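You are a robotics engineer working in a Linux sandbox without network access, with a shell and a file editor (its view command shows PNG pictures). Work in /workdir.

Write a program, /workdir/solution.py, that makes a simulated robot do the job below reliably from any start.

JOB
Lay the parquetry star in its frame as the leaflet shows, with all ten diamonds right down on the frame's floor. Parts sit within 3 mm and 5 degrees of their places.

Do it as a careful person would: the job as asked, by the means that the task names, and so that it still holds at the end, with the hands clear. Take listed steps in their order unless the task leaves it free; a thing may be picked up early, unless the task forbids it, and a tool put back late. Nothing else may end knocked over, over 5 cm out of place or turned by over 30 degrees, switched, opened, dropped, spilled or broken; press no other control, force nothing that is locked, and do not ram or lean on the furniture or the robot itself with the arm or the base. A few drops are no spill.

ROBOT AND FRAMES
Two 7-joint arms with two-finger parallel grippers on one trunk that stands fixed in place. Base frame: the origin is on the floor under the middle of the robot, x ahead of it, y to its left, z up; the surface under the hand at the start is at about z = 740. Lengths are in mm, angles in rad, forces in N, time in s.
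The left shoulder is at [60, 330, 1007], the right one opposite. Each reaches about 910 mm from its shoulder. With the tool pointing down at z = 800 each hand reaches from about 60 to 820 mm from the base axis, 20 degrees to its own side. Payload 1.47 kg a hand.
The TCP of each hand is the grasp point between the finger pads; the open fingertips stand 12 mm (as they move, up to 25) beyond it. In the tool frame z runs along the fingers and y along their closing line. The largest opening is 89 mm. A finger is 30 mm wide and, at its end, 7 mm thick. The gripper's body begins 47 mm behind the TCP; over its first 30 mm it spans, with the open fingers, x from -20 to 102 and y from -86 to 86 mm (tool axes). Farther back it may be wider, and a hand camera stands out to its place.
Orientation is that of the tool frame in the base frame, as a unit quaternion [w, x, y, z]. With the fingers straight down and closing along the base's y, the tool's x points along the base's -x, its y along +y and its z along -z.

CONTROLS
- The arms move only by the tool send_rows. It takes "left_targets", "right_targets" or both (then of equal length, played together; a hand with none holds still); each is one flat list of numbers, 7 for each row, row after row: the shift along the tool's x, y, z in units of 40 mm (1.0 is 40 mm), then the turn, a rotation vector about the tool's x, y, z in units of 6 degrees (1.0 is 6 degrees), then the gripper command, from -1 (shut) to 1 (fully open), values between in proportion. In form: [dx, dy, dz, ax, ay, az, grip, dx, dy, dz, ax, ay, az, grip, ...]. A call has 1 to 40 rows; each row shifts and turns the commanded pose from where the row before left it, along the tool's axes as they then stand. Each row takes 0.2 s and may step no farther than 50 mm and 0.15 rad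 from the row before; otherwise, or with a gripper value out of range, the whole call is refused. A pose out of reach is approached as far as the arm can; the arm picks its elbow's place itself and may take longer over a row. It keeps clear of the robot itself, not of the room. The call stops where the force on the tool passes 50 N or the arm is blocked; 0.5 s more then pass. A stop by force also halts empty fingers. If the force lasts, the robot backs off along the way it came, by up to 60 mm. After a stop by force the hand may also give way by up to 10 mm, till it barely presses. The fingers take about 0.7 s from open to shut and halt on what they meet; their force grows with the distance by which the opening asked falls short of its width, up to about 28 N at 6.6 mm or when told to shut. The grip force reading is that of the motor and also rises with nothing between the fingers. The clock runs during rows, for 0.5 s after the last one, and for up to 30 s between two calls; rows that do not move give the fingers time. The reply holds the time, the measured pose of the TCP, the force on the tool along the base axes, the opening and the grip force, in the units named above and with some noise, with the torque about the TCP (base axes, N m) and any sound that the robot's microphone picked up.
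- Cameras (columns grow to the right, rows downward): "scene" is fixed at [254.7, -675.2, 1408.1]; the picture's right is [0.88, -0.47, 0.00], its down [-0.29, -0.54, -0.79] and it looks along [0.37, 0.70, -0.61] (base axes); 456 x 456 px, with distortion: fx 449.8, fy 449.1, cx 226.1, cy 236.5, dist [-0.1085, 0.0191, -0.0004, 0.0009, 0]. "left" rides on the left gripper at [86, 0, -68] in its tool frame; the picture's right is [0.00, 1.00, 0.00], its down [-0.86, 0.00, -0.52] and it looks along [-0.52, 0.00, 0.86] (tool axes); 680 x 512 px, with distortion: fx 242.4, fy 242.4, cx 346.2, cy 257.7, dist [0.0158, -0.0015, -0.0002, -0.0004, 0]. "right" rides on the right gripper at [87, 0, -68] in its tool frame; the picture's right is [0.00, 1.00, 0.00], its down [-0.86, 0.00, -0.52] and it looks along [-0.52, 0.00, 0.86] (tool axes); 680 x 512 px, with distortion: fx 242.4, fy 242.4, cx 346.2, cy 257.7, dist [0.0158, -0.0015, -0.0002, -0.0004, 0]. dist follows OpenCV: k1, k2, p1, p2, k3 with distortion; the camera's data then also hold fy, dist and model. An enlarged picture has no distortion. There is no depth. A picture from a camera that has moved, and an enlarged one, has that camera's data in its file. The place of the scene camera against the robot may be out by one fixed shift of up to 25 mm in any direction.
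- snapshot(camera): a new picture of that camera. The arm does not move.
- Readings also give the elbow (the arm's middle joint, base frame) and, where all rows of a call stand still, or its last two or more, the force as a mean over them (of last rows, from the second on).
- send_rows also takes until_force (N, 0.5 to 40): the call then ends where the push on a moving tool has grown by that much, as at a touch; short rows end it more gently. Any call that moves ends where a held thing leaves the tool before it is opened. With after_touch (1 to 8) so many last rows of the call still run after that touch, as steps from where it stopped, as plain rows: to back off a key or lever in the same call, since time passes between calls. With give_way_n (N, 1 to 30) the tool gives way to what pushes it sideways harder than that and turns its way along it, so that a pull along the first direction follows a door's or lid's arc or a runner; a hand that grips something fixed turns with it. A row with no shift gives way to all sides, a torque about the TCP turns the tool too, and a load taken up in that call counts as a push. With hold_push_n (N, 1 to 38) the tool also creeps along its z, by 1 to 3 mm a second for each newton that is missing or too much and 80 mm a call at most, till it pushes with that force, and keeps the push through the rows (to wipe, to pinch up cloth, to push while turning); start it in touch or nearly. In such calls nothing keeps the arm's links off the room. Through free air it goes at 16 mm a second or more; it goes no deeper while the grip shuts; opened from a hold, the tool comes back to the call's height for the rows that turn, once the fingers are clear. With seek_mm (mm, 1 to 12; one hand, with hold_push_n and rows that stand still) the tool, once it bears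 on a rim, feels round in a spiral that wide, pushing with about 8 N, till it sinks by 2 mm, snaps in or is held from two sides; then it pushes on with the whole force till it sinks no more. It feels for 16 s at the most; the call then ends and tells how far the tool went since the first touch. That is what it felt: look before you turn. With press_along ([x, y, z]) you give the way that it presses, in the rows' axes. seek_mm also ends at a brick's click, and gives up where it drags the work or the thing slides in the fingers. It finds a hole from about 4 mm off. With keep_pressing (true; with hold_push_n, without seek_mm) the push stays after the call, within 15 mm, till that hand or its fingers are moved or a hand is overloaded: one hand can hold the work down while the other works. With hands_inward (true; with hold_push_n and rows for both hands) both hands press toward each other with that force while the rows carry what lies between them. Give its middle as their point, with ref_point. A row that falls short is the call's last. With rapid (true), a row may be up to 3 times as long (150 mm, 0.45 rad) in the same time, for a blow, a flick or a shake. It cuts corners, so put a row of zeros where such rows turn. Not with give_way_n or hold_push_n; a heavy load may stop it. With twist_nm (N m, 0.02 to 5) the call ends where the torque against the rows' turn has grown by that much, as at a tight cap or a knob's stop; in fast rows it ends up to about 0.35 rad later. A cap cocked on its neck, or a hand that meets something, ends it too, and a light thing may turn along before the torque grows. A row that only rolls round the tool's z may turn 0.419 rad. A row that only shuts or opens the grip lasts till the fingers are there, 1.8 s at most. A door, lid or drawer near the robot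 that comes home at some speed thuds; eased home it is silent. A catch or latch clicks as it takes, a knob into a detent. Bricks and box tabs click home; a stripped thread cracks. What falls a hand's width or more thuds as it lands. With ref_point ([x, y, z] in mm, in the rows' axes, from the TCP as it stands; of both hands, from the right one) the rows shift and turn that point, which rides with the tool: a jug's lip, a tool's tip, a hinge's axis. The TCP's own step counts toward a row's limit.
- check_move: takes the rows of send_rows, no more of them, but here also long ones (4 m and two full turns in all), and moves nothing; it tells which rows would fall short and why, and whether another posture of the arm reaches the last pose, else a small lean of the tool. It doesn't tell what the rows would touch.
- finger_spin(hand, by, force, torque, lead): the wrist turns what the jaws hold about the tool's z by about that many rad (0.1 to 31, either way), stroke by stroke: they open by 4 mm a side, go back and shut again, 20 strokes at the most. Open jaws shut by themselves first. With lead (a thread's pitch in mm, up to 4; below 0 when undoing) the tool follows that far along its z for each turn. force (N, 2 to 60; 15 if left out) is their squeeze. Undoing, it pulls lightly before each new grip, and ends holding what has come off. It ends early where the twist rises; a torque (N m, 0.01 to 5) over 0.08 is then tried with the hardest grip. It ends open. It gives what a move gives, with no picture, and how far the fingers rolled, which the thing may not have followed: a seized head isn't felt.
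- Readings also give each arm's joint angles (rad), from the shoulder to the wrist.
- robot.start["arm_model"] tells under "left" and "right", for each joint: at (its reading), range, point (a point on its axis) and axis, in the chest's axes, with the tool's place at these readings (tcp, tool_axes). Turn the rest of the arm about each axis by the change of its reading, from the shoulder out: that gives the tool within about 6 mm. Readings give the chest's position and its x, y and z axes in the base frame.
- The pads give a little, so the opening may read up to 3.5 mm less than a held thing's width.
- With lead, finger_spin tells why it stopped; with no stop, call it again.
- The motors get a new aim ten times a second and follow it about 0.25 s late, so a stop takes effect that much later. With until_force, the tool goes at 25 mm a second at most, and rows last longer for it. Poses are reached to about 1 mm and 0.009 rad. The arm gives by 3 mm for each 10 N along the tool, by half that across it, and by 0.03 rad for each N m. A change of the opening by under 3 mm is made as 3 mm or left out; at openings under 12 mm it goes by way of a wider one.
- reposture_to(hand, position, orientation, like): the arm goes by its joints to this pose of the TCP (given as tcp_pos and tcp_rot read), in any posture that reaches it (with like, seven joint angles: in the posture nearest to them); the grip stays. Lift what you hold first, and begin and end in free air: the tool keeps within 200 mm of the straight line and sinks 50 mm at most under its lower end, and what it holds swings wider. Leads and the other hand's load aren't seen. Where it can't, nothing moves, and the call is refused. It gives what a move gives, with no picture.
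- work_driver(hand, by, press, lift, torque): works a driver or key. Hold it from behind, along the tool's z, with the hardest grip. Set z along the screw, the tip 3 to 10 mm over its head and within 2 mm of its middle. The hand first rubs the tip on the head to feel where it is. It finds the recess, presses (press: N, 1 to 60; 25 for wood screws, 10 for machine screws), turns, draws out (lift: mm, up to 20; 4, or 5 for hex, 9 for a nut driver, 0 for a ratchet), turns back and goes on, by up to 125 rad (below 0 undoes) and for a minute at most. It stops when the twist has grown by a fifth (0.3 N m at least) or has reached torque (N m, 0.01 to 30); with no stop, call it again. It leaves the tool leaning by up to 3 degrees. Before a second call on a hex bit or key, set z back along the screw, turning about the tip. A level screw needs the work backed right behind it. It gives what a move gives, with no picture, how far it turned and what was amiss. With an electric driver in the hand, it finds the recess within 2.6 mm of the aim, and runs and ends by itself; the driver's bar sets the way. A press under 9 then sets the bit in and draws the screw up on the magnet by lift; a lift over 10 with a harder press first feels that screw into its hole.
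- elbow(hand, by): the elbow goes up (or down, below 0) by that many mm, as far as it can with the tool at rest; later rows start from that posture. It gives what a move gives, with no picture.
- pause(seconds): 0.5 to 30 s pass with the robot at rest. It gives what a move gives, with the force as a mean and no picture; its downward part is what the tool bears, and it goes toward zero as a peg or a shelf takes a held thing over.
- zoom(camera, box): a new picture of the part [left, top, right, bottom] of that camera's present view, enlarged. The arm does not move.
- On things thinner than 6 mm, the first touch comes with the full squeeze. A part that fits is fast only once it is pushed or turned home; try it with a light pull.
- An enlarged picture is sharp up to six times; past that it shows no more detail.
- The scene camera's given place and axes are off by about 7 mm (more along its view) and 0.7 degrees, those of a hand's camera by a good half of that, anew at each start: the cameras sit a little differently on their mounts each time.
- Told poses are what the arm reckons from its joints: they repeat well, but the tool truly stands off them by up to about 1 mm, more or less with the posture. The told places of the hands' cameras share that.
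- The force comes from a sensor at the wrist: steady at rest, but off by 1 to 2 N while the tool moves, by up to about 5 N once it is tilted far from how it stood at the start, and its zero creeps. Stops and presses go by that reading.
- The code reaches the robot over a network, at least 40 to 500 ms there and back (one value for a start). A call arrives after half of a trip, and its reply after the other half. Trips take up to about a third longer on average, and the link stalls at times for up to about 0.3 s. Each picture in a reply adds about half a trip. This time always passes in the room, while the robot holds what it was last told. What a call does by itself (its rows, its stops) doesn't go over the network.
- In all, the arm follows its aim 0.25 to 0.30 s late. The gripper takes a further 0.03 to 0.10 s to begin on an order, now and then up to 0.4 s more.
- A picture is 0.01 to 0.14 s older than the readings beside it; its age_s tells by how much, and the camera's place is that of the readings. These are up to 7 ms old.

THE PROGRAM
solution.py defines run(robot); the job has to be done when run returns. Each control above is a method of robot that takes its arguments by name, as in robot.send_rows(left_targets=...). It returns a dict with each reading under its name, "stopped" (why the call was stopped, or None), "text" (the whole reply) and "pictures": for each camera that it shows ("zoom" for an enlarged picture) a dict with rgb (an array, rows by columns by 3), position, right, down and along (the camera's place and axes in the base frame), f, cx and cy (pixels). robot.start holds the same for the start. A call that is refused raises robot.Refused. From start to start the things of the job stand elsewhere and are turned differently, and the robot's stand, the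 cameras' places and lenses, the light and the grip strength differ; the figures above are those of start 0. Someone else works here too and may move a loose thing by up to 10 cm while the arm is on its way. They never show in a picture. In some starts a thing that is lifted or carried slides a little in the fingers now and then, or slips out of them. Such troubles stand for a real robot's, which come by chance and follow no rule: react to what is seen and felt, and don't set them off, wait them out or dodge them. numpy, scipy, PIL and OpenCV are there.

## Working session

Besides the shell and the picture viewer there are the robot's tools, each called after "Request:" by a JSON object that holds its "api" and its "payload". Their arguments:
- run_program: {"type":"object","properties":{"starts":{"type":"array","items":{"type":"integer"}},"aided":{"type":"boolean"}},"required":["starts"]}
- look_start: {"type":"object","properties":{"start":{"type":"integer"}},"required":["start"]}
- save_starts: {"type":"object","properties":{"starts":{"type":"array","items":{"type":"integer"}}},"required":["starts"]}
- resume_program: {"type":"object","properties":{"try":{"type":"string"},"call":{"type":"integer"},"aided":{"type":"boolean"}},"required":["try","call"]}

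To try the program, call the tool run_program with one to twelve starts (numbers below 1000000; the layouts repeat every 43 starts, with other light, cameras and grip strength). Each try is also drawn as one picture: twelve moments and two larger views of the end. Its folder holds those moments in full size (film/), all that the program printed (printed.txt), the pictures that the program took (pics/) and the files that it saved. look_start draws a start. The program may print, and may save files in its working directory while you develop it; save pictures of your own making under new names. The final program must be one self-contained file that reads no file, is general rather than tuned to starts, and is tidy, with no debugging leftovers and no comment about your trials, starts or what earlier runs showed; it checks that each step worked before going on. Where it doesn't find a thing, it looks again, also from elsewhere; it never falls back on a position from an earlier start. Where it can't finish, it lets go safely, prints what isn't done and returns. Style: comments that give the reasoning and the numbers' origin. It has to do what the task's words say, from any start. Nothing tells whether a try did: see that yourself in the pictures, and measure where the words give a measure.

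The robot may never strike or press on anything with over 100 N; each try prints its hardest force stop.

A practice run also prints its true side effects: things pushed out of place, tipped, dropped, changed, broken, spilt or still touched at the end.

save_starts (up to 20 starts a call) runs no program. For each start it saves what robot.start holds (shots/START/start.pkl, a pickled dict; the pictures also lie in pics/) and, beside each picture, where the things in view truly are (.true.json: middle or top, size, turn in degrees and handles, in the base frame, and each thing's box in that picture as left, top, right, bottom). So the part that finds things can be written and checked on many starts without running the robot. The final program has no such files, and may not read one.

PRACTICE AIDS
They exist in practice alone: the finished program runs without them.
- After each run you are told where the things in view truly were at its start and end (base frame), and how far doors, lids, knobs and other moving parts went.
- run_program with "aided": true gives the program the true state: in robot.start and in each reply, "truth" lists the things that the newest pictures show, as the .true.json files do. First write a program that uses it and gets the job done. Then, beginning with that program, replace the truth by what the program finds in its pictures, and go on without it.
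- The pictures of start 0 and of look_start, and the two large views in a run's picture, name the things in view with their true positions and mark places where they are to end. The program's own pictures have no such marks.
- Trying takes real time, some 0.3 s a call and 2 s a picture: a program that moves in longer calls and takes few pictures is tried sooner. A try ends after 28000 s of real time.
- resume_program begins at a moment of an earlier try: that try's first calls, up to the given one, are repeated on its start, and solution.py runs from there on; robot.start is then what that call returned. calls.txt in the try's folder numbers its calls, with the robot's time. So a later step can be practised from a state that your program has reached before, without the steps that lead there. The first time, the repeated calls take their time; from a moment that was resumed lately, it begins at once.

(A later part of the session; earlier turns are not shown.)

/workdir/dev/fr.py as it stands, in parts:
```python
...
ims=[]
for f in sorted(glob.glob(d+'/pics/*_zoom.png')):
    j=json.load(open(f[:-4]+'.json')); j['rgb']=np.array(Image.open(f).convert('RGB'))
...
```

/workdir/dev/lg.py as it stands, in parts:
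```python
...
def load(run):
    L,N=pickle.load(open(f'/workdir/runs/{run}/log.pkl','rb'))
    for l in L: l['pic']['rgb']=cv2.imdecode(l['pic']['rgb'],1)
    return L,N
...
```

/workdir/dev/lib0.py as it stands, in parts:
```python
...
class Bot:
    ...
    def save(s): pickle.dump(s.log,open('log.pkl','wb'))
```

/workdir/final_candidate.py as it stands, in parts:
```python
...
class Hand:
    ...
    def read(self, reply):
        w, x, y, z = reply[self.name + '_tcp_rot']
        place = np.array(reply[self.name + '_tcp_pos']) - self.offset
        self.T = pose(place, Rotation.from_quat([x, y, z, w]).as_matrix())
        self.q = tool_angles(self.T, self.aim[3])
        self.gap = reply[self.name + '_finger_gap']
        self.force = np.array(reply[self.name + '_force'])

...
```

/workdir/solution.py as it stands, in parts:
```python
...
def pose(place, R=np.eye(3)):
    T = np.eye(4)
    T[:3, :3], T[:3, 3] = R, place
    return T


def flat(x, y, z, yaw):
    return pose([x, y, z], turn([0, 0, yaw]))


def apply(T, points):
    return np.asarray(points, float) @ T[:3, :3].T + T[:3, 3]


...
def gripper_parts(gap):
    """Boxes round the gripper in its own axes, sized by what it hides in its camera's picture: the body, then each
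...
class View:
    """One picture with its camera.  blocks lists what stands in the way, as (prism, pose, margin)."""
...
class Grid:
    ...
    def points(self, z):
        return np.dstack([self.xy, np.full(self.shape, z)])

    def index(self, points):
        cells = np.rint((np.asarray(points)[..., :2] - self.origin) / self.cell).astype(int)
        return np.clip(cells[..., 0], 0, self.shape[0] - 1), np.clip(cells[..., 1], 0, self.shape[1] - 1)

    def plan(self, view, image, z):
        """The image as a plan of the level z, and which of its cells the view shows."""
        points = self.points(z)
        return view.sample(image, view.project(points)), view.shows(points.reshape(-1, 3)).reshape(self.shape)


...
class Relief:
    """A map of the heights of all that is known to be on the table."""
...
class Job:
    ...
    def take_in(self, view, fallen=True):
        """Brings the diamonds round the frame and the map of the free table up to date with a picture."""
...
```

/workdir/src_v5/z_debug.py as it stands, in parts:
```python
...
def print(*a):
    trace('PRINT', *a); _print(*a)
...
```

Request:
{"api": "run_program", "payload": {"starts": [654159,268853,778820,376951,834820,724985,989230,968127,556787,31414,990181,262150]}}

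```text
start 654159: the program ran to its end; ended at 552 s after 327 calls; force stops 0; side effects: none; picture: runs/035_start654159/film.png
truly, at the start (base frame, mm): broad diamond middle [572.0, 134.0, 750.0], turned -81.0 degrees; broad diamond middle [592.0, 276.0, 750.0], turned -98.0 degrees; broad diamond middle [674.0, 171.0, 750.0], turned -87.0 degrees; broad diamond middle [770.0, 130.0, 750.0], turned -99.0 degrees; broad diamond middle [732.0, 287.0, 750.0], turned -86.0 degrees; slim diamond middle [489.0, -195.0, 750.0], turned -101.0 degrees; slim diamond middle [549.0, -254.0, 750.0], turned -88.0 degrees; slim diamond middle [602.0, -327.0, 750.0], turned -67.0 degrees; slim diamond middle [707.0, -243.0, 750.0], turned -83.0 degrees; slim diamond middle [750.0, -364.0, 750.0], turned -75.0 degrees; brass finial middle [538.0, 490.0, 895.0], turned -180.0 degrees; ten-sided frame middle [635.0, -50.0, 752.0], turned -90.0 degrees; spindle middle [584.0, 490.0, 816.0], turned -180.0 degrees; top rail middle [650.0, 490.0, 868.0], turned 180.0 degrees; drawer front middle [585.0, -465.0, 808.0], turned 0.0 degrees; spindle middle [628.0, 490.0, 816.0], turned 180.0 degrees
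truly, at the end (base frame, mm): broad diamond middle [676.0, -50.0, 761.0], turned -90.0 degrees; broad diamond middle [603.0, -26.0, 761.0], turned -126.0 degrees; broad diamond middle [648.0, -12.0, 761.0], turned -18.0 degrees; broad diamond middle [647.0, -88.0, 761.0], turned -162.0 degrees; broad diamond middle [603.0, -73.0, 761.0], turned -54.0 degrees; slim diamond middle [615.0, -112.0, 761.0], turned -108.0 degrees; slim diamond middle [688.0, -12.0, 761.0], turned -144.0 degrees; slim diamond middle [570.0, -50.0, 761.0], turned 0.0 degrees; slim diamond middle [617.0, 12.0, 761.0], turned -72.0 degrees; slim diamond middle [688.0, -89.0, 761.0], turned -36.0 degrees; brass finial middle [538.0, 490.0, 895.0], turned -180.0 degrees; spindle middle [584.0, 490.0, 816.0], turned -180.0 degrees; drawer front middle [585.0, -465.0, 808.0], turned 0.0 degrees; top rail middle [650.0, 490.0, 868.0], turned 180.0 degrees; spindle middle [628.0, 490.0, 816.0], turned 180.0 degrees; divider middle [645.0, -465.0, 800.0], turned 0.0 degrees
Trying again: the fingers did not close on the sides of the diamond
The star is laid.

start 268853: the program ran to its end; ended at 488 s after 300 calls; force stops 0; side effects: none; picture: runs/035_start268853/film.png
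truly, at the start (base frame, mm): broad diamond middle [520.0, 181.0, 750.0], turned -87.0 degrees; broad diamond middle [440.0, 291.0, 750.0], turned -70.0 degrees; broad diamond middle [576.0, 280.0, 750.0], turned -86.0 degrees; broad diamond middle [716.0, 178.0, 750.0], turned -94.0 degrees; broad diamond middle [688.0, 285.0, 750.0], turned -107.0 degrees; slim diamond middle [524.0, -163.0, 750.0], turned -85.0 degrees; slim diamond middle [445.0, -248.0, 750.0], turned -122.0 degrees; slim diamond middle [617.0, -268.0, 750.0], turned -88.0 degrees; slim diamond middle [715.0, -183.0, 750.0], turned -105.0 degrees; slim diamond middle [715.0, -293.0, 750.0], turned 27.0 degrees; ten-sided frame middle [585.0, 0.0, 752.0], turned -90.0 degrees; drawer front middle [535.0, -415.0, 808.0], turned 0.0 degrees; divider middle [595.0, -415.0, 800.0], turned 0.0 degrees; brass finial middle [488.0, 540.0, 895.0], turned -180.0 degrees; divider middle [645.0, -415.0, 800.0], turned 0.0 degrees; slotted block middle [620.0, -415.0, 755.0], turned 0.0 degrees
truly, at the end (base frame, mm): broad diamond middle [626.0, 0.0, 761.0], turned -90.0 degrees; broad diamond middle [598.0, 38.0, 761.0], turned -18.0 degrees; broad diamond middle [553.0, -23.0, 761.0], turned -54.0 degrees; broad diamond middle [598.0, -38.0, 761.0], turned 18.0 degrees; broad diamond middle [553.0, 24.0, 761.0], turned -126.0 degrees; slim diamond middle [565.0, 62.0, 761.0], turned -72.0 degrees; slim diamond middle [638.0, 39.0, 761.0], turned -144.0 degrees; slim diamond middle [520.0, 0.0, 761.0], turned 0.0 degrees; slim diamond middle [565.0, -62.0, 761.0], turned -107.0 degrees; slim diamond middle [638.0, -38.0, 761.0], turned -36.0 degrees; brass finial middle [488.0, 540.0, 895.0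], turned -180.0 degrees; drawer front middle [535.0, -415.0, 808.0], turned 0.0 degrees; spindle middle [534.0, 540.0, 816.0], turned -180.0 degrees; divider middle [595.0, -415.0, 800.0], turned 0.0 degrees; top rail middle [600.0, 540.0, 868.0], turned 180.0 degrees; spindle middle [578.0, 540.0, 816.0], turned 180.0 degrees
The star is laid.

start 778820: the program ran to its end; ended at 579 s after 324 calls; force stops 0; side effects: none; picture: runs/035_start778820/film.png
truly, at the start (base frame, mm): broad diamond middle [461.0, 122.0, 750.0], turned -82.0 degrees; broad diamond middle [664.0, 328.0, 750.0], turned 175.0 degrees; broad diamond middle [662.0, 217.0, 750.0], turned -87.0 degrees; broad diamond middle [778.0, 176.0, 750.0], turned -106.0 degrees; broad diamond middle [763.0, 308.0, 750.0], turned -99.0 degrees; slim diamond middle [536.0, -190.0, 750.0], turned -107.0 degrees; slim diamond middle [643.0, -323.0, 750.0], turned -80.0 degrees; slim diamond middle [663.0, -167.0, 750.0], turned -88.0 degrees; slim diamond middle [770.0, -180.0, 750.0], turned -99.0 degrees; slim diamond middle [738.0, -253.0, 750.0], turned -82.0 degrees; lower drawer side middle [620.0, -630.0, 755.0], turned -90.0 degrees; drawer front middle [585.0, -415.0, 808.0], turned 0.0 degrees; brass finial middle [538.0, 540.0, 895.0], turned -180.0 degrees; ten-sided frame middle [635.0, 0.0, 752.0], turned -90.0 degrees; divider middle [645.0, -415.0, 800.0], turned 0.0 degrees; divider middle [695.0, -415.0, 800.0], turned 0.0 degrees
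truly, at the end (base frame, mm): broad diamond middle [676.0, 0.0, 761.0], turned -90.0 degrees; broad diamond middle [648.0, 38.0, 761.0], turned 162.0 degrees; broad diamond middle [603.0, 24.0, 761.0], turned -126.0 degrees; broad diamond middle [648.0, -38.0, 761.0], turned 18.0 degrees; broad diamond middle [603.0, -24.0, 761.0], turned -54.0 degrees; slim diamond middle [689.0, 38.0, 761.0], turned -144.0 degrees; slim diamond middle [689.0, -38.0, 761.0], turned -36.0 degrees; slim diamond middle [570.0, 0.0, 761.0], turned 0.0 degrees; slim diamond middle [615.0, -62.0, 761.0], turned -108.0 degrees; slim diamond middle [615.0, 63.0, 761.0], turned -72.0 degrees; brass finial middle [538.0, 540.0, 895.0], turned -180.0 degrees; drawer front middle [585.0, -415.0, 808.0], turned 0.0 degrees; spindle middle [584.0, 540.0, 816.0], turned -180.0 degrees; divider middle [645.0, -415.0, 800.0], turned 0.0 degrees; top rail middle [650.0, 540.0, 868.0], turned 180.0 degrees; spindle middle [628.0, 540.0, 816.0], turned 180.0 degrees
The star is laid.

start 376951: the program ran to its end; ended at 717 s after 369 calls; force stops 0; side effects: none; picture: runs/035_start376951/film.png
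truly, at the start (base frame, mm): broad diamond middle [506.0, 172.0, 750.0], turned -82.0 degrees; broad diamond middle [466.0, 303.0, 750.0], turned -105.0 degrees; broad diamond middle [594.0, 281.0, 750.0], turned -102.0 degrees; broad diamond middle [712.0, 168.0, 750.0], turned 171.0 degrees; broad diamond middle [715.0, 286.0, 750.0], turned -107.0 degrees; slim diamond middle [506.0, -183.0, 750.0], turned -87.0 degrees; slim diamond middle [393.0, -165.0, 750.0], turned -55.0 degrees; slim diamond middle [489.0, -259.0, 750.0], turned -116.0 degrees; slim diamond middle [642.0, -195.0, 750.0], turned -112.0 degrees; slim diamond middle [711.0, -331.0, 750.0], turned -86.0 degrees; brass finial middle [488.0, 540.0, 895.0], turned -180.0 degrees; top rail middle [600.0, 540.0, 868.0], turned 180.0 degrees; brass finial middle [712.0, 540.0, 895.0], turned -180.0 degrees; spindle middle [578.0, 540.0, 816.0], turned 180.0 degrees; spindle middle [534.0, 540.0, 816.0], turned -180.0 degrees; spindle middle [622.0, 540.0, 816.0], turned 180.0 degrees
truly, at the end (base frame, mm): broad diamond middle [626.0, 0.0, 761.0], turned -90.0 degrees; broad diamond middle [553.0, 24.0, 761.0], turned -126.0 degrees; broad diamond middle [598.0, 38.0, 761.0], turned -18.0 degrees; broad diamond middle [597.0, -38.0, 761.0], turned -162.0 degrees; broad diamond middle [553.0, -23.0, 761.0], turned -54.0 degrees; slim diamond middle [638.0, 39.0, 761.0], turned -144.0 degrees; slim diamond middle [565.0, 62.0, 761.0], turned -72.0 degrees; slim diamond middle [520.0, 0.0, 761.0], turned 179.0 degrees; slim diamond middle [564.0, -62.0, 761.0], turned -108.0 degrees; slim diamond middle [637.0, -39.0, 761.0], turned 144.0 degrees; brass finial middle [488.0, 540.0, 895.0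], turned -180.0 degrees; drawer front middle [535.0, -415.0, 808.0], turned 0.0 degrees; spindle middle [534.0, 540.0, 816.0], turned -180.0 degrees; divider middle [595.0, -415.0, 800.0], turned 0.0 degrees; top rail middle [600.0, 540.0, 868.0], turned 180.0 degrees; spindle middle [578.0, 540.0, 816.0], turned 180.0 degrees
Trying again: the diamond slipped out of the fingers
Trying again: the diamond slipped out of the fingers
The star is laid.

start 834820: the program ran to its end; ended at 560 s after 312 calls; force stops 0; side effects: none; picture: runs/035_start834820/film.png
truly, at the start (base frame, mm): broad diamond middle [530.0, 230.0, 750.0], turned -82.0 degrees; broad diamond middle [398.0, 304.0, 750.0], turned 131.0 degrees; broad diamond middle [598.0, 326.0, 750.0], turned -108.0 degrees; broad diamond middle [692.0, 234.0, 750.0], turned -89.0 degrees; broad diamond middle [718.0, 357.0, 750.0], turned -82.0 degrees; slim diamond middle [438.0, -130.0, 750.0], turned -45.0 degrees; slim diamond middle [582.0, -261.0, 750.0], turned 97.0 degrees; slim diamond middle [616.0, -117.0, 750.0], turned -85.0 degrees; slim diamond middle [720.0, -130.0, 750.0], turned -99.0 degrees; slim diamond middle [705.0, -228.0, 750.0], turned -85.0 degrees; ten-sided frame middle [585.0, 50.0, 752.0], turned -90.0 degrees; brass finial middle [488.0, 590.0, 895.0], turned -180.0 degrees; top rail middle [600.0, 590.0, 868.0], turned 180.0 degrees; drawer front middle [535.0, -365.0, 808.0], turned 0.0 degrees; spindle middle [534.0, 590.0, 816.0], turned -180.0 degrees; spindle middle [578.0, 590.0, 816.0], turned 180.0 degrees
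truly, at the end (base frame, mm): broad diamond middle [598.0, 88.0, 761.0], turned -18.0 degrees; broad diamond middle [552.0, 27.0, 761.0], turned 126.0 degrees; broad diamond middle [553.0, 74.0, 761.0], turned -126.0 degrees; broad diamond middle [626.0, 50.0, 761.0], turned -90.0 degrees; broad diamond middle [598.0, 12.0, 761.0], turned 18.0 degrees; slim diamond middle [638.0, 88.0, 761.0], turned 36.0 degrees; slim diamond middle [638.0, 11.0, 761.0], turned -36.0 degrees; slim diamond middle [566.0, 113.0, 761.0], turned -72.0 degrees; slim diamond middle [565.0, -12.0, 761.0], turned -108.0 degrees; slim diamond middle [520.0, 51.0, 761.0], turned 180.0 degrees; drawer front middle [535.0, -365.0, 808.0], turned 0.0 degrees; brass finial middle [488.0, 590.0, 895.0], turned -180.0 degrees; divider middle [595.0, -365.0, 800.0], turned 0.0 degrees; spindle middle [534.0, 590.0, 816.0], turned -180.0 degrees; divider middle [645.0, -365.0, 800.0], turned 0.0 degrees; slotted block middle [620.0, -365.0, 755.0], turned 0.0 degrees
The star is laid.

start 724985: the program ran to its end; ended at 645 s after 317 calls; force stops 0; side effects: none; picture: runs/035_start724985/film.png
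truly, at the start (base frame, mm): broad diamond middle [510.0, 183.0, 750.0], turned -89.0 degrees; broad diamond middle [492.0, 294.0, 750.0], turned -99.0 degrees; broad diamond middle [620.0, 223.0, 750.0], turned -90.0 degrees; broad diamond middle [720.0, 180.0, 750.0], turned -99.0 degrees; broad diamond middle [720.0, 268.0, 750.0], turned -89.0 degrees; slim diamond middle [469.0, -157.0, 750.0], turned -92.0 degrees; slim diamond middle [437.0, -321.0, 750.0], turned -43.0 degrees; slim diamond middle [654.0, -232.0, 750.0], turned -89.0 degrees; slim diamond middle [691.0, -149.0, 750.0], turned -87.0 degrees; slim diamond middle [677.0, -287.0, 750.0], turned 100.0 degrees; lower drawer side middle [570.0, -630.0, 755.0], turned -90.0 degrees; drawer front middle [535.0, -415.0, 808.0], turned 0.0 degrees; divider middle [595.0, -415.0, 800.0], turned 0.0 degrees; ten-sided frame middle [585.0, 0.0, 752.0], turned -90.0 degrees; divider middle [645.0, -415.0, 800.0], turned 0.0 degrees; brass finial middle [488.0, 540.0, 895.0], turned -180.0 degrees
truly, at the end (base frame, mm): broad diamond middle [626.0, 0.0, 761.0], turned -90.0 degrees; broad diamond middle [553.0, 24.0, 761.0], turned -126.0 degrees; broad diamond middle [598.0, 38.0, 761.0], turned -18.0 degrees; broad diamond middle [553.0, -24.0, 761.0], turned -54.0 degrees; broad diamond middle [597.0, -38.0, 761.0], turned 18.0 degrees; slim diamond middle [638.0, 38.0, 761.0], turned -144.0 degrees; slim diamond middle [520.0, 0.0, 761.0], turned 0.0 degrees; slim diamond middle [565.0, -62.0, 761.0], turned -108.0 degrees; slim diamond middle [566.0, 62.0, 761.0], turned -72.0 degrees; slim diamond middle [638.0, -38.0, 761.0], turned -36.0 degrees; brass finial middle [488.0, 540.0, 895.0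], turned -180.0 degrees; drawer front middle [535.0, -415.0, 808.0], turned 0.0 degrees; spindle middle [534.0, 540.0, 816.0], turned -180.0 degrees; divider middle [595.0, -415.0, 800.0], turned 0.0 degrees; top rail middle [600.0, 540.0, 868.0], turned 180.0 degrees; spindle middle [578.0, 540.0, 816.0], turned 180.0 degrees
The star is laid.

start 989230: the program ran to its end; ended at 623 s after 343 calls; force stops 0; side effects: none; picture: runs/035_start989230/film.png
truly, at the start (base frame, mm): broad diamond middle [577.0, 221.0, 750.0], turned -89.0 degrees; broad diamond middle [508.0, 312.0, 750.0], turned -85.0 degrees; broad diamond middle [622.0, 309.0, 750.0], turned -72.0 degrees; broad diamond middle [779.0, 223.0, 750.0], turned -98.0 degrees; broad diamond middle [771.0, 322.0, 750.0], turned -77.0 degrees; slim diamond middle [488.0, -95.0, 750.0], turned -113.0 degrees; slim diamond middle [475.0, -215.0, 750.0], turned -171.0 degrees; slim diamond middle [656.0, -176.0, 750.0], turned -91.0 degrees; slim diamond middle [743.0, -106.0, 750.0], turned -93.0 degrees; slim diamond middle [669.0, -282.0, 750.0], turned -92.0 degrees; ten-sided frame middle [635.0, 50.0, 752.0], turned -90.0 degrees; drawer front middle [585.0, -365.0, 808.0], turned 0.0 degrees; divider middle [645.0, -365.0, 800.0], turned 0.0 degrees; divider middle [695.0, -365.0, 800.0], turned 0.0 degrees; slotted block middle [670.0, -365.0, 755.0], turned 0.0 degrees; brass finial middle [538.0, 590.0, 895.0], turned -180.0 degrees
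truly, at the end (base frame, mm): broad diamond middle [676.0, 50.0, 761.0], turned -90.0 degrees; broad diamond middle [603.0, 74.0, 761.0], turned -126.0 degrees; broad diamond middle [648.0, 88.0, 761.0], turned -18.0 degrees; broad diamond middle [603.0, 27.0, 761.0], turned -55.0 degrees; broad diamond middle [647.0, 12.0, 761.0], turned 17.0 degrees; slim diamond middle [615.0, 112.0, 761.0], turned -72.0 degrees; slim diamond middle [688.0, 88.0, 761.0], turned -144.0 degrees; slim diamond middle [570.0, 50.0, 761.0], turned -1.0 degrees; slim diamond middle [615.0, -12.0, 761.0], turned -108.0 degrees; slim diamond middle [688.0, 11.0, 761.0], turned -36.0 degrees; drawer front middle [585.0, -366.0, 808.0], turned 0.0 degrees; brass finial middle [538.0, 590.0, 895.0], turned -180.0 degrees; divider middle [641.0, -380.0, 800.0], turned 0.0 degrees; spindle middle [584.0, 590.0, 816.0], turned -180.0 degrees; divider middle [695.0, -371.0, 800.0], turned 0.0 degrees; slotted block middle [670.0, -365.0, 755.0], turned 0.0 degrees
Trying again: the diamond slipped out of the fingers
Trying again: the right arm did not get where it was sent (out of reach)
Trying again: the right arm did not get where it was sent (out of reach)
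Trying again: the diamond slipped out of the fingers
The star is laid.

start 968127: the program ran to its end; ended at 567 s after 348 calls; force stops 0; side effects: none; picture: runs/035_start968127/film.png
truly, at the start (base frame, mm): broad diamond middle [512.0, 183.0, 750.0], turned -95.0 degrees; broad diamond middle [417.0, 273.0, 750.0], turned -104.0 degrees; broad diamond middle [620.0, 211.0, 750.0], turned -88.0 degrees; broad diamond middle [724.0, 187.0, 750.0], turned -98.0 degrees; broad diamond middle [711.0, 313.0, 750.0], turned -73.0 degrees; slim diamond middle [435.0, -175.0, 750.0], turned -53.0 degrees; slim diamond middle [601.0, -325.0, 750.0], turned -113.0 degrees; slim diamond middle [590.0, -226.0, 750.0], turned -85.0 degrees; slim diamond middle [703.0, -158.0, 750.0], turned -87.0 degrees; slim diamond middle [714.0, -235.0, 750.0], turned -89.0 degrees; drawer front middle [535.0, -415.0, 808.0], turned 0.0 degrees; ten-sided frame middle [585.0, 0.0, 752.0], turned -90.0 degrees; brass finial middle [488.0, 540.0, 895.0], turned -180.0 degrees; top rail middle [600.0, 540.0, 868.0], turned 180.0 degrees; brass finial middle [712.0, 540.0, 895.0], turned -180.0 degrees; divider middle [595.0, -415.0, 800.0], turned 0.0 degrees
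truly, at the end (base frame, mm): broad diamond middle [598.0, 38.0, 761.0], turned -18.0 degrees; broad diamond middle [553.0, 23.0, 761.0], turned -126.0 degrees; broad diamond middle [625.0, 0.0, 761.0], turned -90.0 degrees; broad diamond middle [552.0, -24.0, 761.0], turned -54.0 degrees; broad diamond middle [597.0, -39.0, 761.0], turned 18.0 degrees; slim diamond middle [638.0, 38.0, 761.0], turned 36.0 degrees; slim diamond middle [638.0, -38.0, 761.0], turned 144.0 degrees; slim diamond middle [566.0, 62.0, 761.0], turned -72.0 degrees; slim diamond middle [520.0, 1.0, 761.0], turned 180.0 degrees; slim diamond middle [564.0, -62.0, 761.0], turned -108.0 degrees; drawer front middle [535.0, -415.0, 808.0], turned 0.0 degrees; spindle middle [534.0, 540.0, 816.0], turned -180.0 degrees; divider middle [595.0, -415.0, 800.0], turned 0.0 degrees; top rail middle [600.0, 540.0, 868.0], turned 180.0 degrees; spindle middle [578.0, 540.0, 816.0], turned 180.0 degrees; divider middle [645.0, -415.0, 800.0], turned 0.0 degrees
Trying again: the fingers did not close on the sides of the diamond
Trying again: the diamond slipped out of the fingers
Trying again: the diamond slipped out of the fingers
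The star is laid.

start 556787: the program ran to its end; ended at 516 s after 298 calls; force stops 0; side effects: none; picture: runs/035_start556787/film.png
truly, at the start (base frame, mm): broad diamond middle [508.0, 173.0, 750.0], turned -80.0 degrees; broad diamond middle [494.0, 260.0, 750.0], turned -83.0 degrees; broad diamond middle [617.0, 202.0, 750.0], turned -68.0 degrees; broad diamond middle [725.0, 169.0, 750.0], turned -106.0 degrees; broad diamond middle [639.0, 314.0, 750.0], turned -81.0 degrees; slim diamond middle [514.0, -170.0, 750.0], turned -74.0 degrees; slim diamond middle [411.0, -260.0, 750.0], turned -134.0 degrees; slim diamond middle [577.0, -253.0, 750.0], turned -98.0 degrees; slim diamond middle [654.0, -183.0, 750.0], turned -79.0 degrees; slim diamond middle [703.0, -257.0, 750.0], turned -110.0 degrees; drawer front middle [535.0, -415.0, 808.0], turned 0.0 degrees; brass finial middle [488.0, 540.0, 895.0], turned -180.0 degrees; ten-sided frame middle [585.0, 0.0, 752.0], turned -90.0 degrees; divider middle [595.0, -415.0, 800.0], turned 0.0 degrees; divider middle [645.0, -415.0, 800.0], turned 0.0 degrees; slotted block middle [620.0, -415.0, 755.0], turned 0.0 degrees
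truly, at the end (base frame, mm): broad diamond middle [553.0, -23.0, 761.0], turned -54.0 degrees; broad diamond middle [553.0, 24.0, 761.0], turned -126.0 degrees; broad diamond middle [598.0, 38.0, 761.0], turned -18.0 degrees; broad diamond middle [598.0, -39.0, 761.0], turned 18.0 degrees; broad diamond middle [626.0, 0.0, 761.0], turned -90.0 degrees; slim diamond middle [638.0, 38.0, 761.0], turned -144.0 degrees; slim diamond middle [638.0, -39.0, 761.0], turned -36.0 degrees; slim diamond middle [520.0, -1.0, 761.0], turned 0.0 degrees; slim diamond middle [567.0, 62.0, 761.0], turned -72.0 degrees; slim diamond middle [565.0, -62.0, 761.0], turned -108.0 degrees; brass finial middle [488.0, 540.0, 895.0], turned -180.0 degrees; drawer front middle [535.0, -415.0, 808.0], turned 0.0 degrees; spindle middle [534.0, 540.0, 816.0], turned -180.0 degrees; divider middle [595.0, -415.0, 800.0], turned 0.0 degrees; top rail middle [600.0, 540.0, 868.0], turned 180.0 degrees; spindle middle [578.0, 540.0, 816.0], turned 180.0 degrees
Trying again: the fingers did not close on the sides of the diamond
The star is laid.

start 31414: the program ran to its end; ended at 541 s after 319 calls; force stops 0; side effects: none; picture: runs/035_start31414/film.png
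truly, at the start (base frame, mm): broad diamond middle [500.0, 186.0, 750.0], turned -75.0 degrees; broad diamond middle [500.0, 311.0, 750.0], turned -116.0 degrees; broad diamond middle [611.0, 197.0, 750.0], turned -88.0 degrees; broad diamond middle [720.0, 177.0, 750.0], turned -104.0 degrees; broad diamond middle [618.0, 330.0, 750.0], turned -84.0 degrees; slim diamond middle [457.0, -201.0, 750.0], turned -77.0 degrees; slim diamond middle [440.0, -292.0, 750.0], turned -130.0 degrees; slim diamond middle [597.0, -167.0, 750.0], turned -73.0 degrees; slim diamond middle [603.0, -262.0, 750.0], turned -113.0 degrees; slim diamond middle [718.0, -316.0, 750.0], turned 62.0 degrees; ten-sided frame middle [585.0, 0.0, 752.0], turned -90.0 degrees; brass finial middle [488.0, 540.0, 895.0], turned -180.0 degrees; drawer front middle [535.0, -415.0, 808.0], turned 0.0 degrees; divider middle [595.0, -415.0, 800.0], turned 0.0 degrees; top rail middle [600.0, 540.0, 868.0], turned 180.0 degrees; spindle middle [534.0, 540.0, 816.0], turned -180.0 degrees
truly, at the end (base frame, mm): broad diamond middle [598.0, 38.0, 761.0], turned -18.0 degrees; broad diamond middle [553.0, -24.0, 761.0], turned 126.0 degrees; broad diamond middle [626.0, -1.0, 761.0], turned -90.0 degrees; broad diamond middle [597.0, -38.0, 761.0], turned 18.0 degrees; broad diamond middle [553.0, 23.0, 761.0], turned -126.0 degrees; slim diamond middle [638.0, 38.0, 761.0], turned -144.0 degrees; slim diamond middle [520.0, -1.0, 761.0], turned 180.0 degrees; slim diamond middle [566.0, 63.0, 761.0], turned -72.0 degrees; slim diamond middle [565.0, -62.0, 761.0], turned -108.0 degrees; slim diamond middle [638.0, -39.0, 761.0], turned -36.0 degrees; brass finial middle [488.0, 540.0, 895.0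], turned -180.0 degrees; drawer front middle [535.0, -415.0, 808.0], turned 0.0 degrees; spindle middle [534.0, 540.0, 816.0], turned -180.0 degrees; divider middle [595.0, -415.0, 800.0], turned 0.0 degrees; top rail middle [600.0, 540.0, 868.0], turned 180.0 degrees; spindle middle [578.0, 540.0, 816.0], turned 180.0 degrees
Trying again: the fingers met something on their way down
Trying again: the diamond slipped out of the fingers
The star is laid.

start 990181: the program ran to its end; ended at 533 s after 302 calls; force stops 0; side effects: none; picture: runs/035_start990181/film.png
truly, at the start (base frame, mm): broad diamond middle [485.0, 119.0, 750.0], turned -79.0 degrees; broad diamond middle [641.0, 274.0, 750.0], turned -103.0 degrees; broad diamond middle [641.0, 176.0, 750.0], turned -102.0 degrees; broad diamond middle [761.0, 128.0, 750.0], turned -96.0 degrees; broad diamond middle [751.0, 233.0, 750.0], turned -57.0 degrees; slim diamond middle [550.0, -239.0, 750.0], turned -83.0 degrees; slim diamond middle [529.0, -360.0, 750.0], turned -71.0 degrees; slim diamond middle [646.0, -318.0, 750.0], turned -85.0 degrees; slim diamond middle [759.0, -261.0, 750.0], turned -85.0 degrees; slim diamond middle [733.0, -375.0, 750.0], turned -99.0 degrees; brass finial middle [538.0, 490.0, 895.0], turned -180.0 degrees; drawer front middle [585.0, -465.0, 808.0], turned 0.0 degrees; ten-sided frame middle [635.0, -50.0, 752.0], turned -90.0 degrees; spindle middle [584.0, 490.0, 816.0], turned -180.0 degrees; top rail middle [650.0, 490.0, 868.0], turned 180.0 degrees; divider middle [645.0, -465.0, 800.0], turned 0.0 degrees
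truly, at the end (base frame, mm): broad diamond middle [676.0, -50.0, 761.0], turned -90.0 degrees; broad diamond middle [648.0, -12.0, 761.0], turned -18.0 degrees; broad diamond middle [603.0, -26.0, 761.0], turned -126.0 degrees; broad diamond middle [603.0, -73.0, 761.0], turned -54.0 degrees; broad diamond middle [647.0, -88.0, 761.0], turned 18.0 degrees; slim diamond middle [616.0, 12.0, 761.0], turned -72.0 degrees; slim diamond middle [615.0, -111.0, 761.0], turned -108.0 degrees; slim diamond middle [570.0, -50.0, 761.0], turned -1.0 degrees; slim diamond middle [688.0, -11.0, 761.0], turned -144.0 degrees; slim diamond middle [688.0, -89.0, 761.0], turned 144.0 degrees; brass finial middle [538.0, 490.0, 895.0], turned -180.0 degrees; spindle middle [584.0, 490.0, 816.0], turned -180.0 degrees; drawer front middle [585.0, -465.0, 808.0], turned 0.0 degrees; top rail middle [650.0, 490.0, 868.0], turned 180.0 degrees; spindle middle [628.0, 490.0, 816.0], turned 180.0 degrees; divider middle [645.0, -465.0, 800.0], turned 0.0 degrees
The star is laid.

start 262150: the program ran to its end; ended at 573 s after 354 calls; force stops 0; side effects: none; picture: runs/035_start262150/film.png
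truly, at the start (base frame, mm): broad diamond middle [469.0, 130.0, 750.0], turned -59.0 degrees; broad diamond middle [504.0, 276.0, 750.0], turned 153.0 degrees; broad diamond middle [610.0, 159.0, 750.0], turned -51.0 degrees; broad diamond middle [719.0, 142.0, 750.0], turned -97.0 degrees; broad diamond middle [633.0, 282.0, 750.0], turned -107.0 degrees; slim diamond middle [522.0, -231.0, 750.0], turned -96.0 degrees; slim diamond middle [564.0, -370.0, 750.0], turned -133.0 degrees; slim diamond middle [610.0, -280.0, 750.0], turned -92.0 degrees; slim diamond middle [702.0, -209.0, 750.0], turned -68.0 degrees; slim diamond middle [707.0, -351.0, 750.0], turned -81.0 degrees; ten-sided frame middle [585.0, -50.0, 752.0], turned -90.0 degrees; brass finial middle [488.0, 490.0, 895.0], turned -180.0 degrees; drawer front middle [535.0, -465.0, 808.0], turned 0.0 degrees; top rail middle [600.0, 490.0, 868.0], turned 180.0 degrees; spindle middle [534.0, 490.0, 816.0], turned -180.0 degrees; divider middle [595.0, -465.0, 800.0], turned 0.0 degrees
truly, at the end (base frame, mm): broad diamond middle [625.0, -50.0, 761.0], turned -90.0 degrees; broad diamond middle [598.0, -11.0, 761.0], turned 162.0 degrees; broad diamond middle [552.0, -73.0, 761.0], turned -55.0 degrees; broad diamond middle [598.0, -89.0, 761.0], turned 18.0 degrees; broad diamond middle [553.0, -26.0, 761.0], turned -127.0 degrees; slim diamond middle [638.0, -11.0, 761.0], turned -144.0 degrees; slim diamond middle [520.0, -49.0, 761.0], turned 180.0 degrees; slim diamond middle [566.0, 13.0, 761.0], turned -72.0 degrees; slim diamond middle [639.0, -88.0, 761.0], turned -36.0 degrees; slim diamond middle [565.0, -112.0, 761.0], turned -109.0 degrees; brass finial middle [488.0, 490.0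, 895.0], turned -180.0 degrees; spindle middle [534.0, 490.0, 816.0], turned -180.0 degrees; drawer front middle [535.0, -465.0, 808.0], turned 0.0 degrees; top rail middle [600.0, 490.0, 868.0], turned 180.0 degrees; spindle middle [578.0, 490.0, 816.0], turned 180.0 degrees; divider middle [595.0, -465.0, 800.0], turned 0.0 degrees
Trying again: the fingers did not close on the sides of the diamond
The star is laid.
```

View /workdir/runs/035_start989230/film.png

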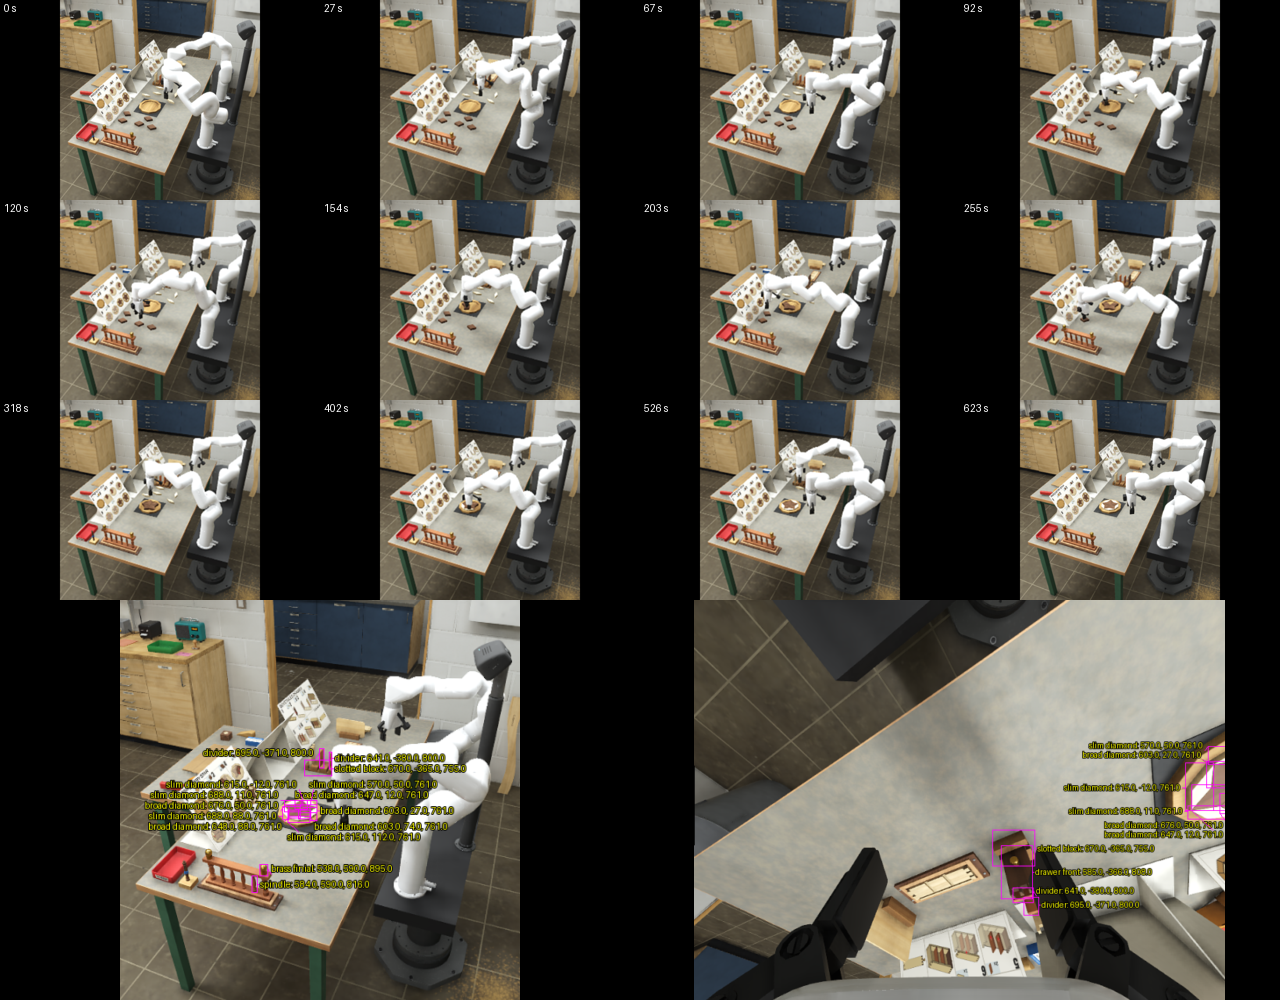

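```bash
cd /workdir && sed -n 190,343p runs/035_start989230/calls.txt | awk '{printf "%s:%s:%s ", $1,$2,substr($4,1,2)}'; ls runs/035_start989230/pics | grep png | tr '\n' ' ' | sed 's/_zoom.png//g'
```

```text
190:346.5:se 191:347.7:se 192:349.7:se 193:350.1:ch 194:351.7:se 195:353.3:se 196:357.1:se 197:358.8:se 198:363.0:se 199:363.2:zo 200:364.3:ch 201:366.4:se 202:366.6:zo 203:368.4:se 204:371.0:se 205:372.2:se 206:374.0:se 207:375.8:se 208:378.9:se 209:379.1:zo 210:380.5:se 211:382.5:se 212:384.0:se 213:385.2:se 214:386.4:se 215:387.6:se 216:388.8:se 217:391.4:se 218:392.6:se 219:394.6:se 220:395.0:ch 221:396.6:se 222:398.2:se 223:401.8:se 224:403.4:se 225:405.0:se 226:405.3:zo 227:409.8:se 228:411.2:se 229:411.5:ch 230:415.9:se 231:416.1:zo 232:418.1:se 233:420.7:se 234:422.5:se 235:424.3:se 236:427.8:se 237:428.2:zo 238:429.7:se 239:431.7:se 240:433.1:se 241:434.3:se 242:435.7:se 243:436.9:se 244:438.1:se 245:439.4:se 246:441.6:se 247:442.8:se 248:444.8:se 249:445.2:ch 250:446.8:se 251:448.4:se 252:452.1:se 253:453.7:se 254:457.3:se 255:457.6:zo 256:458.5:ch 257:460.6:se 258:460.8:zo 259:462.8:se 260:465.2:se 261:466.6:se 262:468.5:se 263:470.9:se 264:471.1:zo 265:472.6:se 266:474.6:se 267:476.0:se 268:477.2:se 269:478.4:se 270:479.6:se 271:480.9:se 272:483.1:se 273:484.3:se 274:486.3:se 275:486.6:ch 276:488.2:se 277:489.8:se 278:493.5:se 279:495.9:se 280:498.6:se 281:498.8:zo 282:499.8:ch 283:502.7:se 284:502.9:zo 285:504.9:se 286:506.3:se 287:508.3:se 288:510.2:se 289:511.6:se 290:513.5:se 291:518.9:se 292:519.1:zo 293:522.0:ch 294:526.0:se 295:526.3:zo 296:528.1:se 297:529.6:se 298:531.0:se 299:532.4:se 300:533.8:se 301:535.4:se 302:542.3:se 303:543.7:se 304:545.1:se 305:545.4:zo 306:548.0:ch 307:551.2:se 308:551.5:zo 309:553.4:se 310:556.0:se 311:557.5:se 312:559.3:se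 313:561.4:se 314:566.0:se 315:566.3:zo 316:569.7:ch 317:575.4:se 318:575.6:zo 319:577.5:se 320:580.0:se 321:581.2:se 322:583.0:se 323:585.6:se 324:585.9:zo 325:587.4:se 326:589.4:se 327:590.8:se 328:592.0:se 329:593.2:se 330:594.4:se 331:595.6:se 332:599.0:se 333:600.3:se 334:602.3:se 335:602.6:ch 336:605.0:se 337:606.7:se 338:610.7:se 339:612.4:se 340:616.9:se 341:617.1:zo 342:621.2:se 343:622.6:se 000_left.png 000_right.png 000_scene.png 005 013 015 018 020 030 032 035 037 045 056 077 081 090 106 110 117 133 136 144 160 163 170 173 182 185 192 207 210 216 235 238 246 264 269 276 295 298 305 323 326 334 338 348 351 359 362 369 387 
```

```bash
cd /workdir && python - <<'EOF'
from PIL import Image, ImageDraw
import json
names=('020','326','334','338','348','351')
ims=[Image.open('runs/035_start989230/pics/%s_zoom.png'%n).convert('RGB') for n in names]
out=Image.new('RGB',(3*600,2*520))
for k,(n,i) in enumerate(zip(names,ims)):
    print(n,i.size,open('runs/035_start989230/pics/%s_zoom.json'%n).read())
    i.thumbnail((600,520)); ImageDraw.Draw(i).text((3,3),n,fill=(255,0,0)); out.paste(i,(600*(k%3),520*(k//3)))
out.save('/tmp/six.png')
EOF
```

```text
020 (680, 513) {"position": [459.4, 256.7, 1129.6], "right": [-0.1678, 0.9858, 0.0028], "down": [0.8435, 0.142, 0.5179], "along": [0.5102, 0.0893, -0.8554], "f": 365.1, "cx": 305.6, "cy": 381.8, "age_s": 0.071}
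326 (680, 513) {"position": [590.9, -254.7, 926.7], "right": [0.3487, 0.9372, -0.0073], "down": [0.8354, -0.3073, 0.4556], "along": [0.4248, -0.1649, -0.8901], "f": 649.8, "cx": 333.7, "cy": 311.5, "age_s": 0.068}
334 (680, 513) {"position": [597.4, -204.1, 1027.2], "right": [0.7127, 0.7014, 0.0001], "down": [0.6001, -0.61, 0.5175], "along": [0.3631, -0.3688, -0.8556], "f": 352.8, "cx": 339.9, "cy": 368.9, "age_s": 0.084}
338 (680, 513) {"position": [751.5, -257.9, 920.6], "right": [0.2719, -0.9624, 0.0055], "down": [-0.8219, -0.2292, 0.5215], "along": [-0.5006, -0.1463, -0.8533], "f": 640.1, "cx": 344.3, "cy": 335.6, "age_s": 0.092}
348 (680, 513) {"position": [653.8, -173.2, 1027.5], "right": [0.9856, 0.1691, -0.001], "down": [0.1452, -0.843, 0.518], "along": [0.0868, -0.5107, -0.8554], "f": 372.8, "cx": 312.2, "cy": 389.9, "age_s": 0.083}
351 (680, 513) {"position": [751.0, -258.3, 920.4], "right": [0.2746, -0.9615, 0.0067], "down": [-0.8215, -0.2309, 0.5215], "along": [-0.4998, -0.1487, -0.8532], "f": 640.3, "cx": 348.3, "cy": 338.2, "age_s": 0.086}
```

View /tmp/six.png

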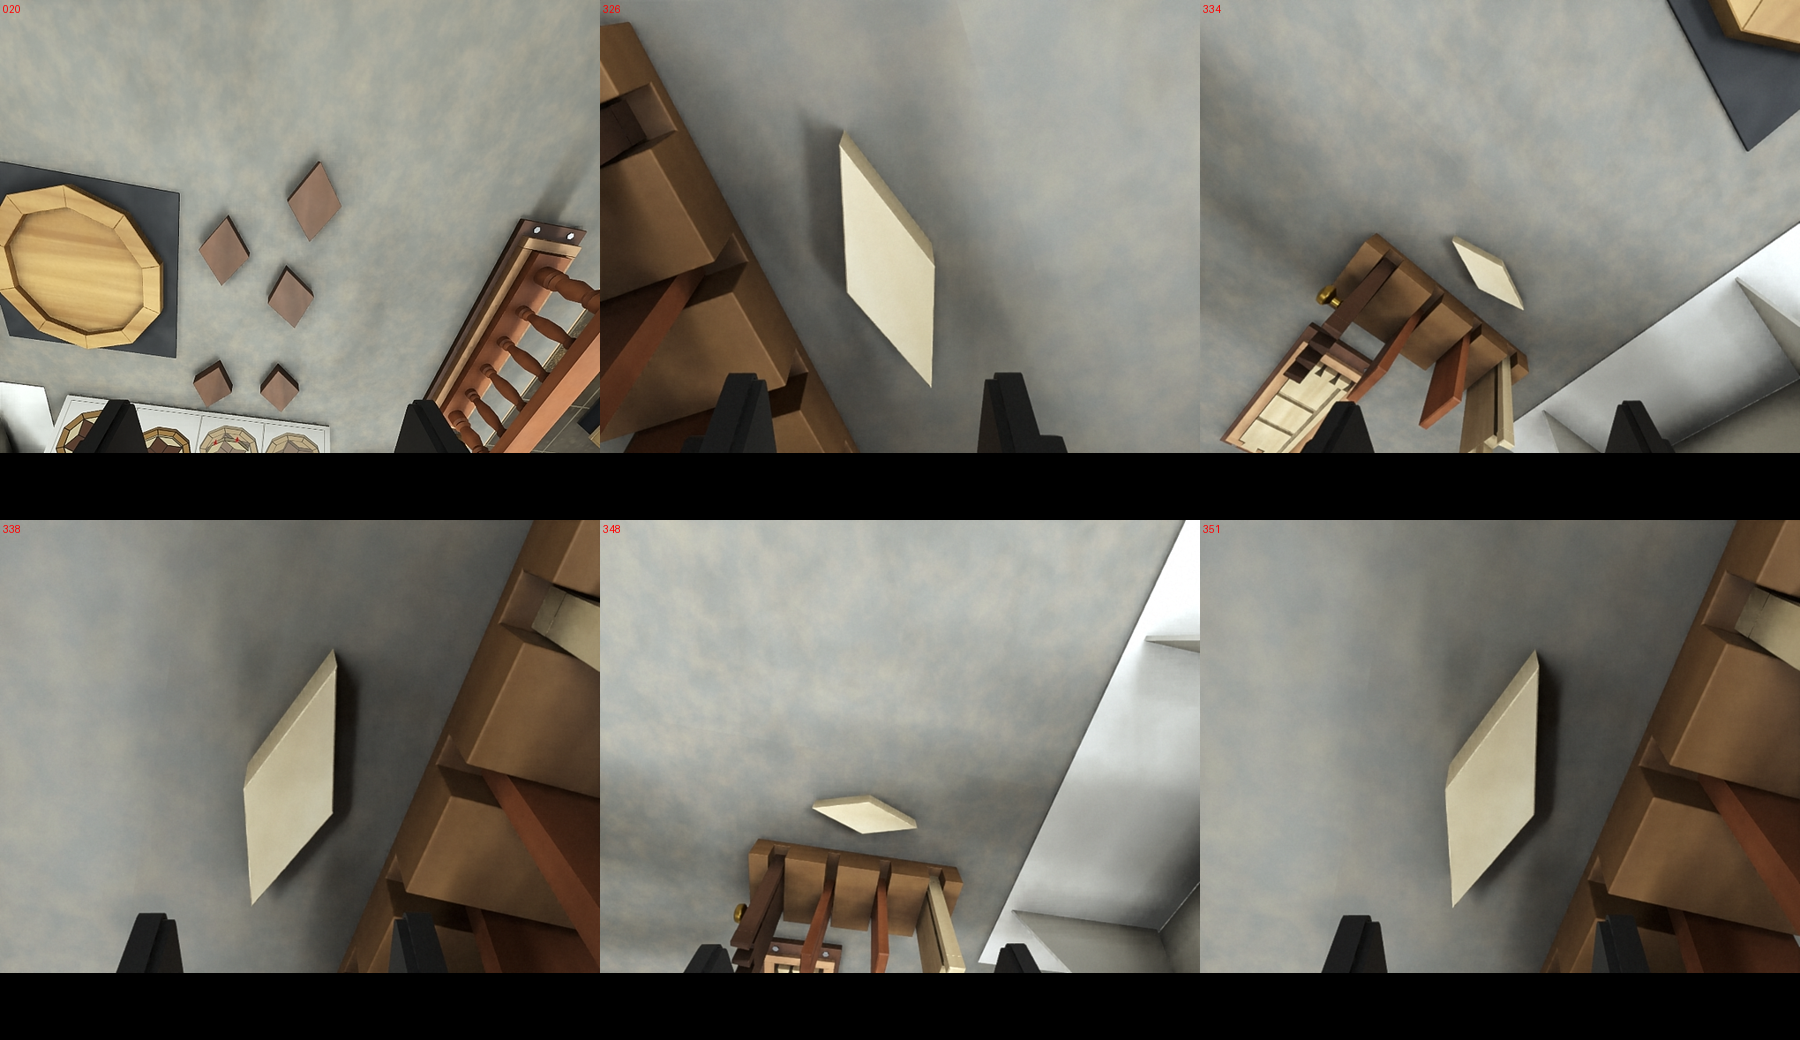

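```bash
cd /workdir && cat > dev/room.py <<'EOF'
import sys, json, numpy as np, pickle
from PIL import Image, ImageDraw
sys.path.insert(0,'/workdir')
import solution as S
d=sys.argv[1]; cx,cy=map(float,sys.argv[2:4]); names=sys.argv[4:]
job=S.Job.__new__(S.Job)
job.frame=S.flat(cx,cy,S.RIM,0); job.laid={}; job.loose=[]
job.grid=S.Relief(job.frame,[]).grid
job.bare=np.abs(S.apply(S.inv(job.frame), job.grid.points(S.RIM))[..., :2]).max(2) < S.MAT_HALF+4
job.free,job.room=job.bare.copy(),np.zeros(job.grid.shape)
outs=[]
for n in names:
    f='%s/pics/%s_zoom'%(d,n)
    j=json.load(open(f+'.json')); j['rgb']=np.array(Image.open(f+'.png').convert('RGB'))
    v=S.View(j,np.zeros(3),np.zeros(6),[])
    tool=v.told@S.inv(S.pose([86.5, 0, -68], np.c_[[0, 1, 0], [-0.855, 0, -0.519], [-0.519, 0, 0.855]]))
    v.blocks=[(p,tool,1.0) for p in S.gripper_parts(88.8)]
    job.take_in(v,False)
    print(n,[(p.kind.name,np.round(p.T[:3,3]).tolist()) for p in job.loose])
    pl,sh=job.grid.plan(v,v.rgb,S.TABLE); pl=pl*sh[...,None]
    ov=pl.copy(); ov[job.room>0]=ov[job.room>0]*0.6+[0,90,0]
    sl=np.s_[100:350,0:330] if n!=names[0] or len(names)==1 else np.s_[100:350,320:650]
    outs.append(np.concatenate([pl[sl][::-1,::-1],ov[sl][::-1,::-1]],1))
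Image.fromarray(np.concatenate(outs).astype(np.uint8)).resize((1320,500*len(outs))).save('/tmp/room.png')
for y in range(-280,-380,-10): print(y,[int(job.room[job.grid.index(np.array([x,y]))]) for x in range(560,780,20)])
EOF
python dev/room.py runs/035_start989230 635 50 020 037 323
```

```text
020 [('broad', [621.0, 312.0, 754.0]), ('broad', [576.0, 224.0, 752.0]), ('broad', [778.0, 226.0, 754.0]), ('broad', [769.0, 325.0, 754.0]), ('broad', [507.0, 314.0, 751.0])]
037 [('broad', [621.0, 312.0, 754.0]), ('broad', [576.0, 224.0, 752.0]), ('broad', [769.0, 325.0, 754.0]), ('broad', [507.0, 314.0, 751.0]), ('broad', [781.0, 215.0, 750.0]), ('slim', [479.0, -222.0, 749.0]), ('slim', [492.0, -101.0, 751.0]), ('slim', [747.0, -111.0, 751.0]), ('slim', [673.0, -288.0, 750.0]), ('slim', [660.0, -182.0, 751.0])]
323 [('broad', [621.0, 312.0, 754.0]), ('broad', [769.0, 325.0, 754.0]), ('broad', [507.0, 314.0, 751.0]), ('broad', [781.0, 215.0, 750.0]), ('slim', [479.0, -222.0, 749.0]), ('slim', [492.0, -101.0, 751.0]), ('slim', [673.0, -288.0, 750.0]), ('slim', [660.0, -182.0, 751.0])]
-280 [51, 48, 48, 48, 48, 54, 61, 62, 56, 50, 46]
-290 [42, 38, 38, 38, 38, 45, 52, 52, 46, 41, 36]
-300 [33, 28, 28, 28, 29, 36, 43, 42, 37, 31, 26]
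-310 [24, 18, 18, 18, 19, 26, 33, 32, 27, 22, 16]
-320 [15, 10, 10, 8, 10, 17, 24, 23, 18, 12, 6]
-330 [8, 0, 0, 0, 2, 8, 14, 14, 8, 4, 0]
-340 [4, 0, 0, 0, 0, 0, 5, 4, 0, 0, 0]
-350 [0, 0, 0, 0, 0, 0, 0, 0, 0, 0, 0]
-360 [0, 0, 0, 0, 0, 0, 0, 0, 0, 0, 0]
-370 [0, 0, 0, 0, 0, 0, 0, 0, 0, 0, 0]
```

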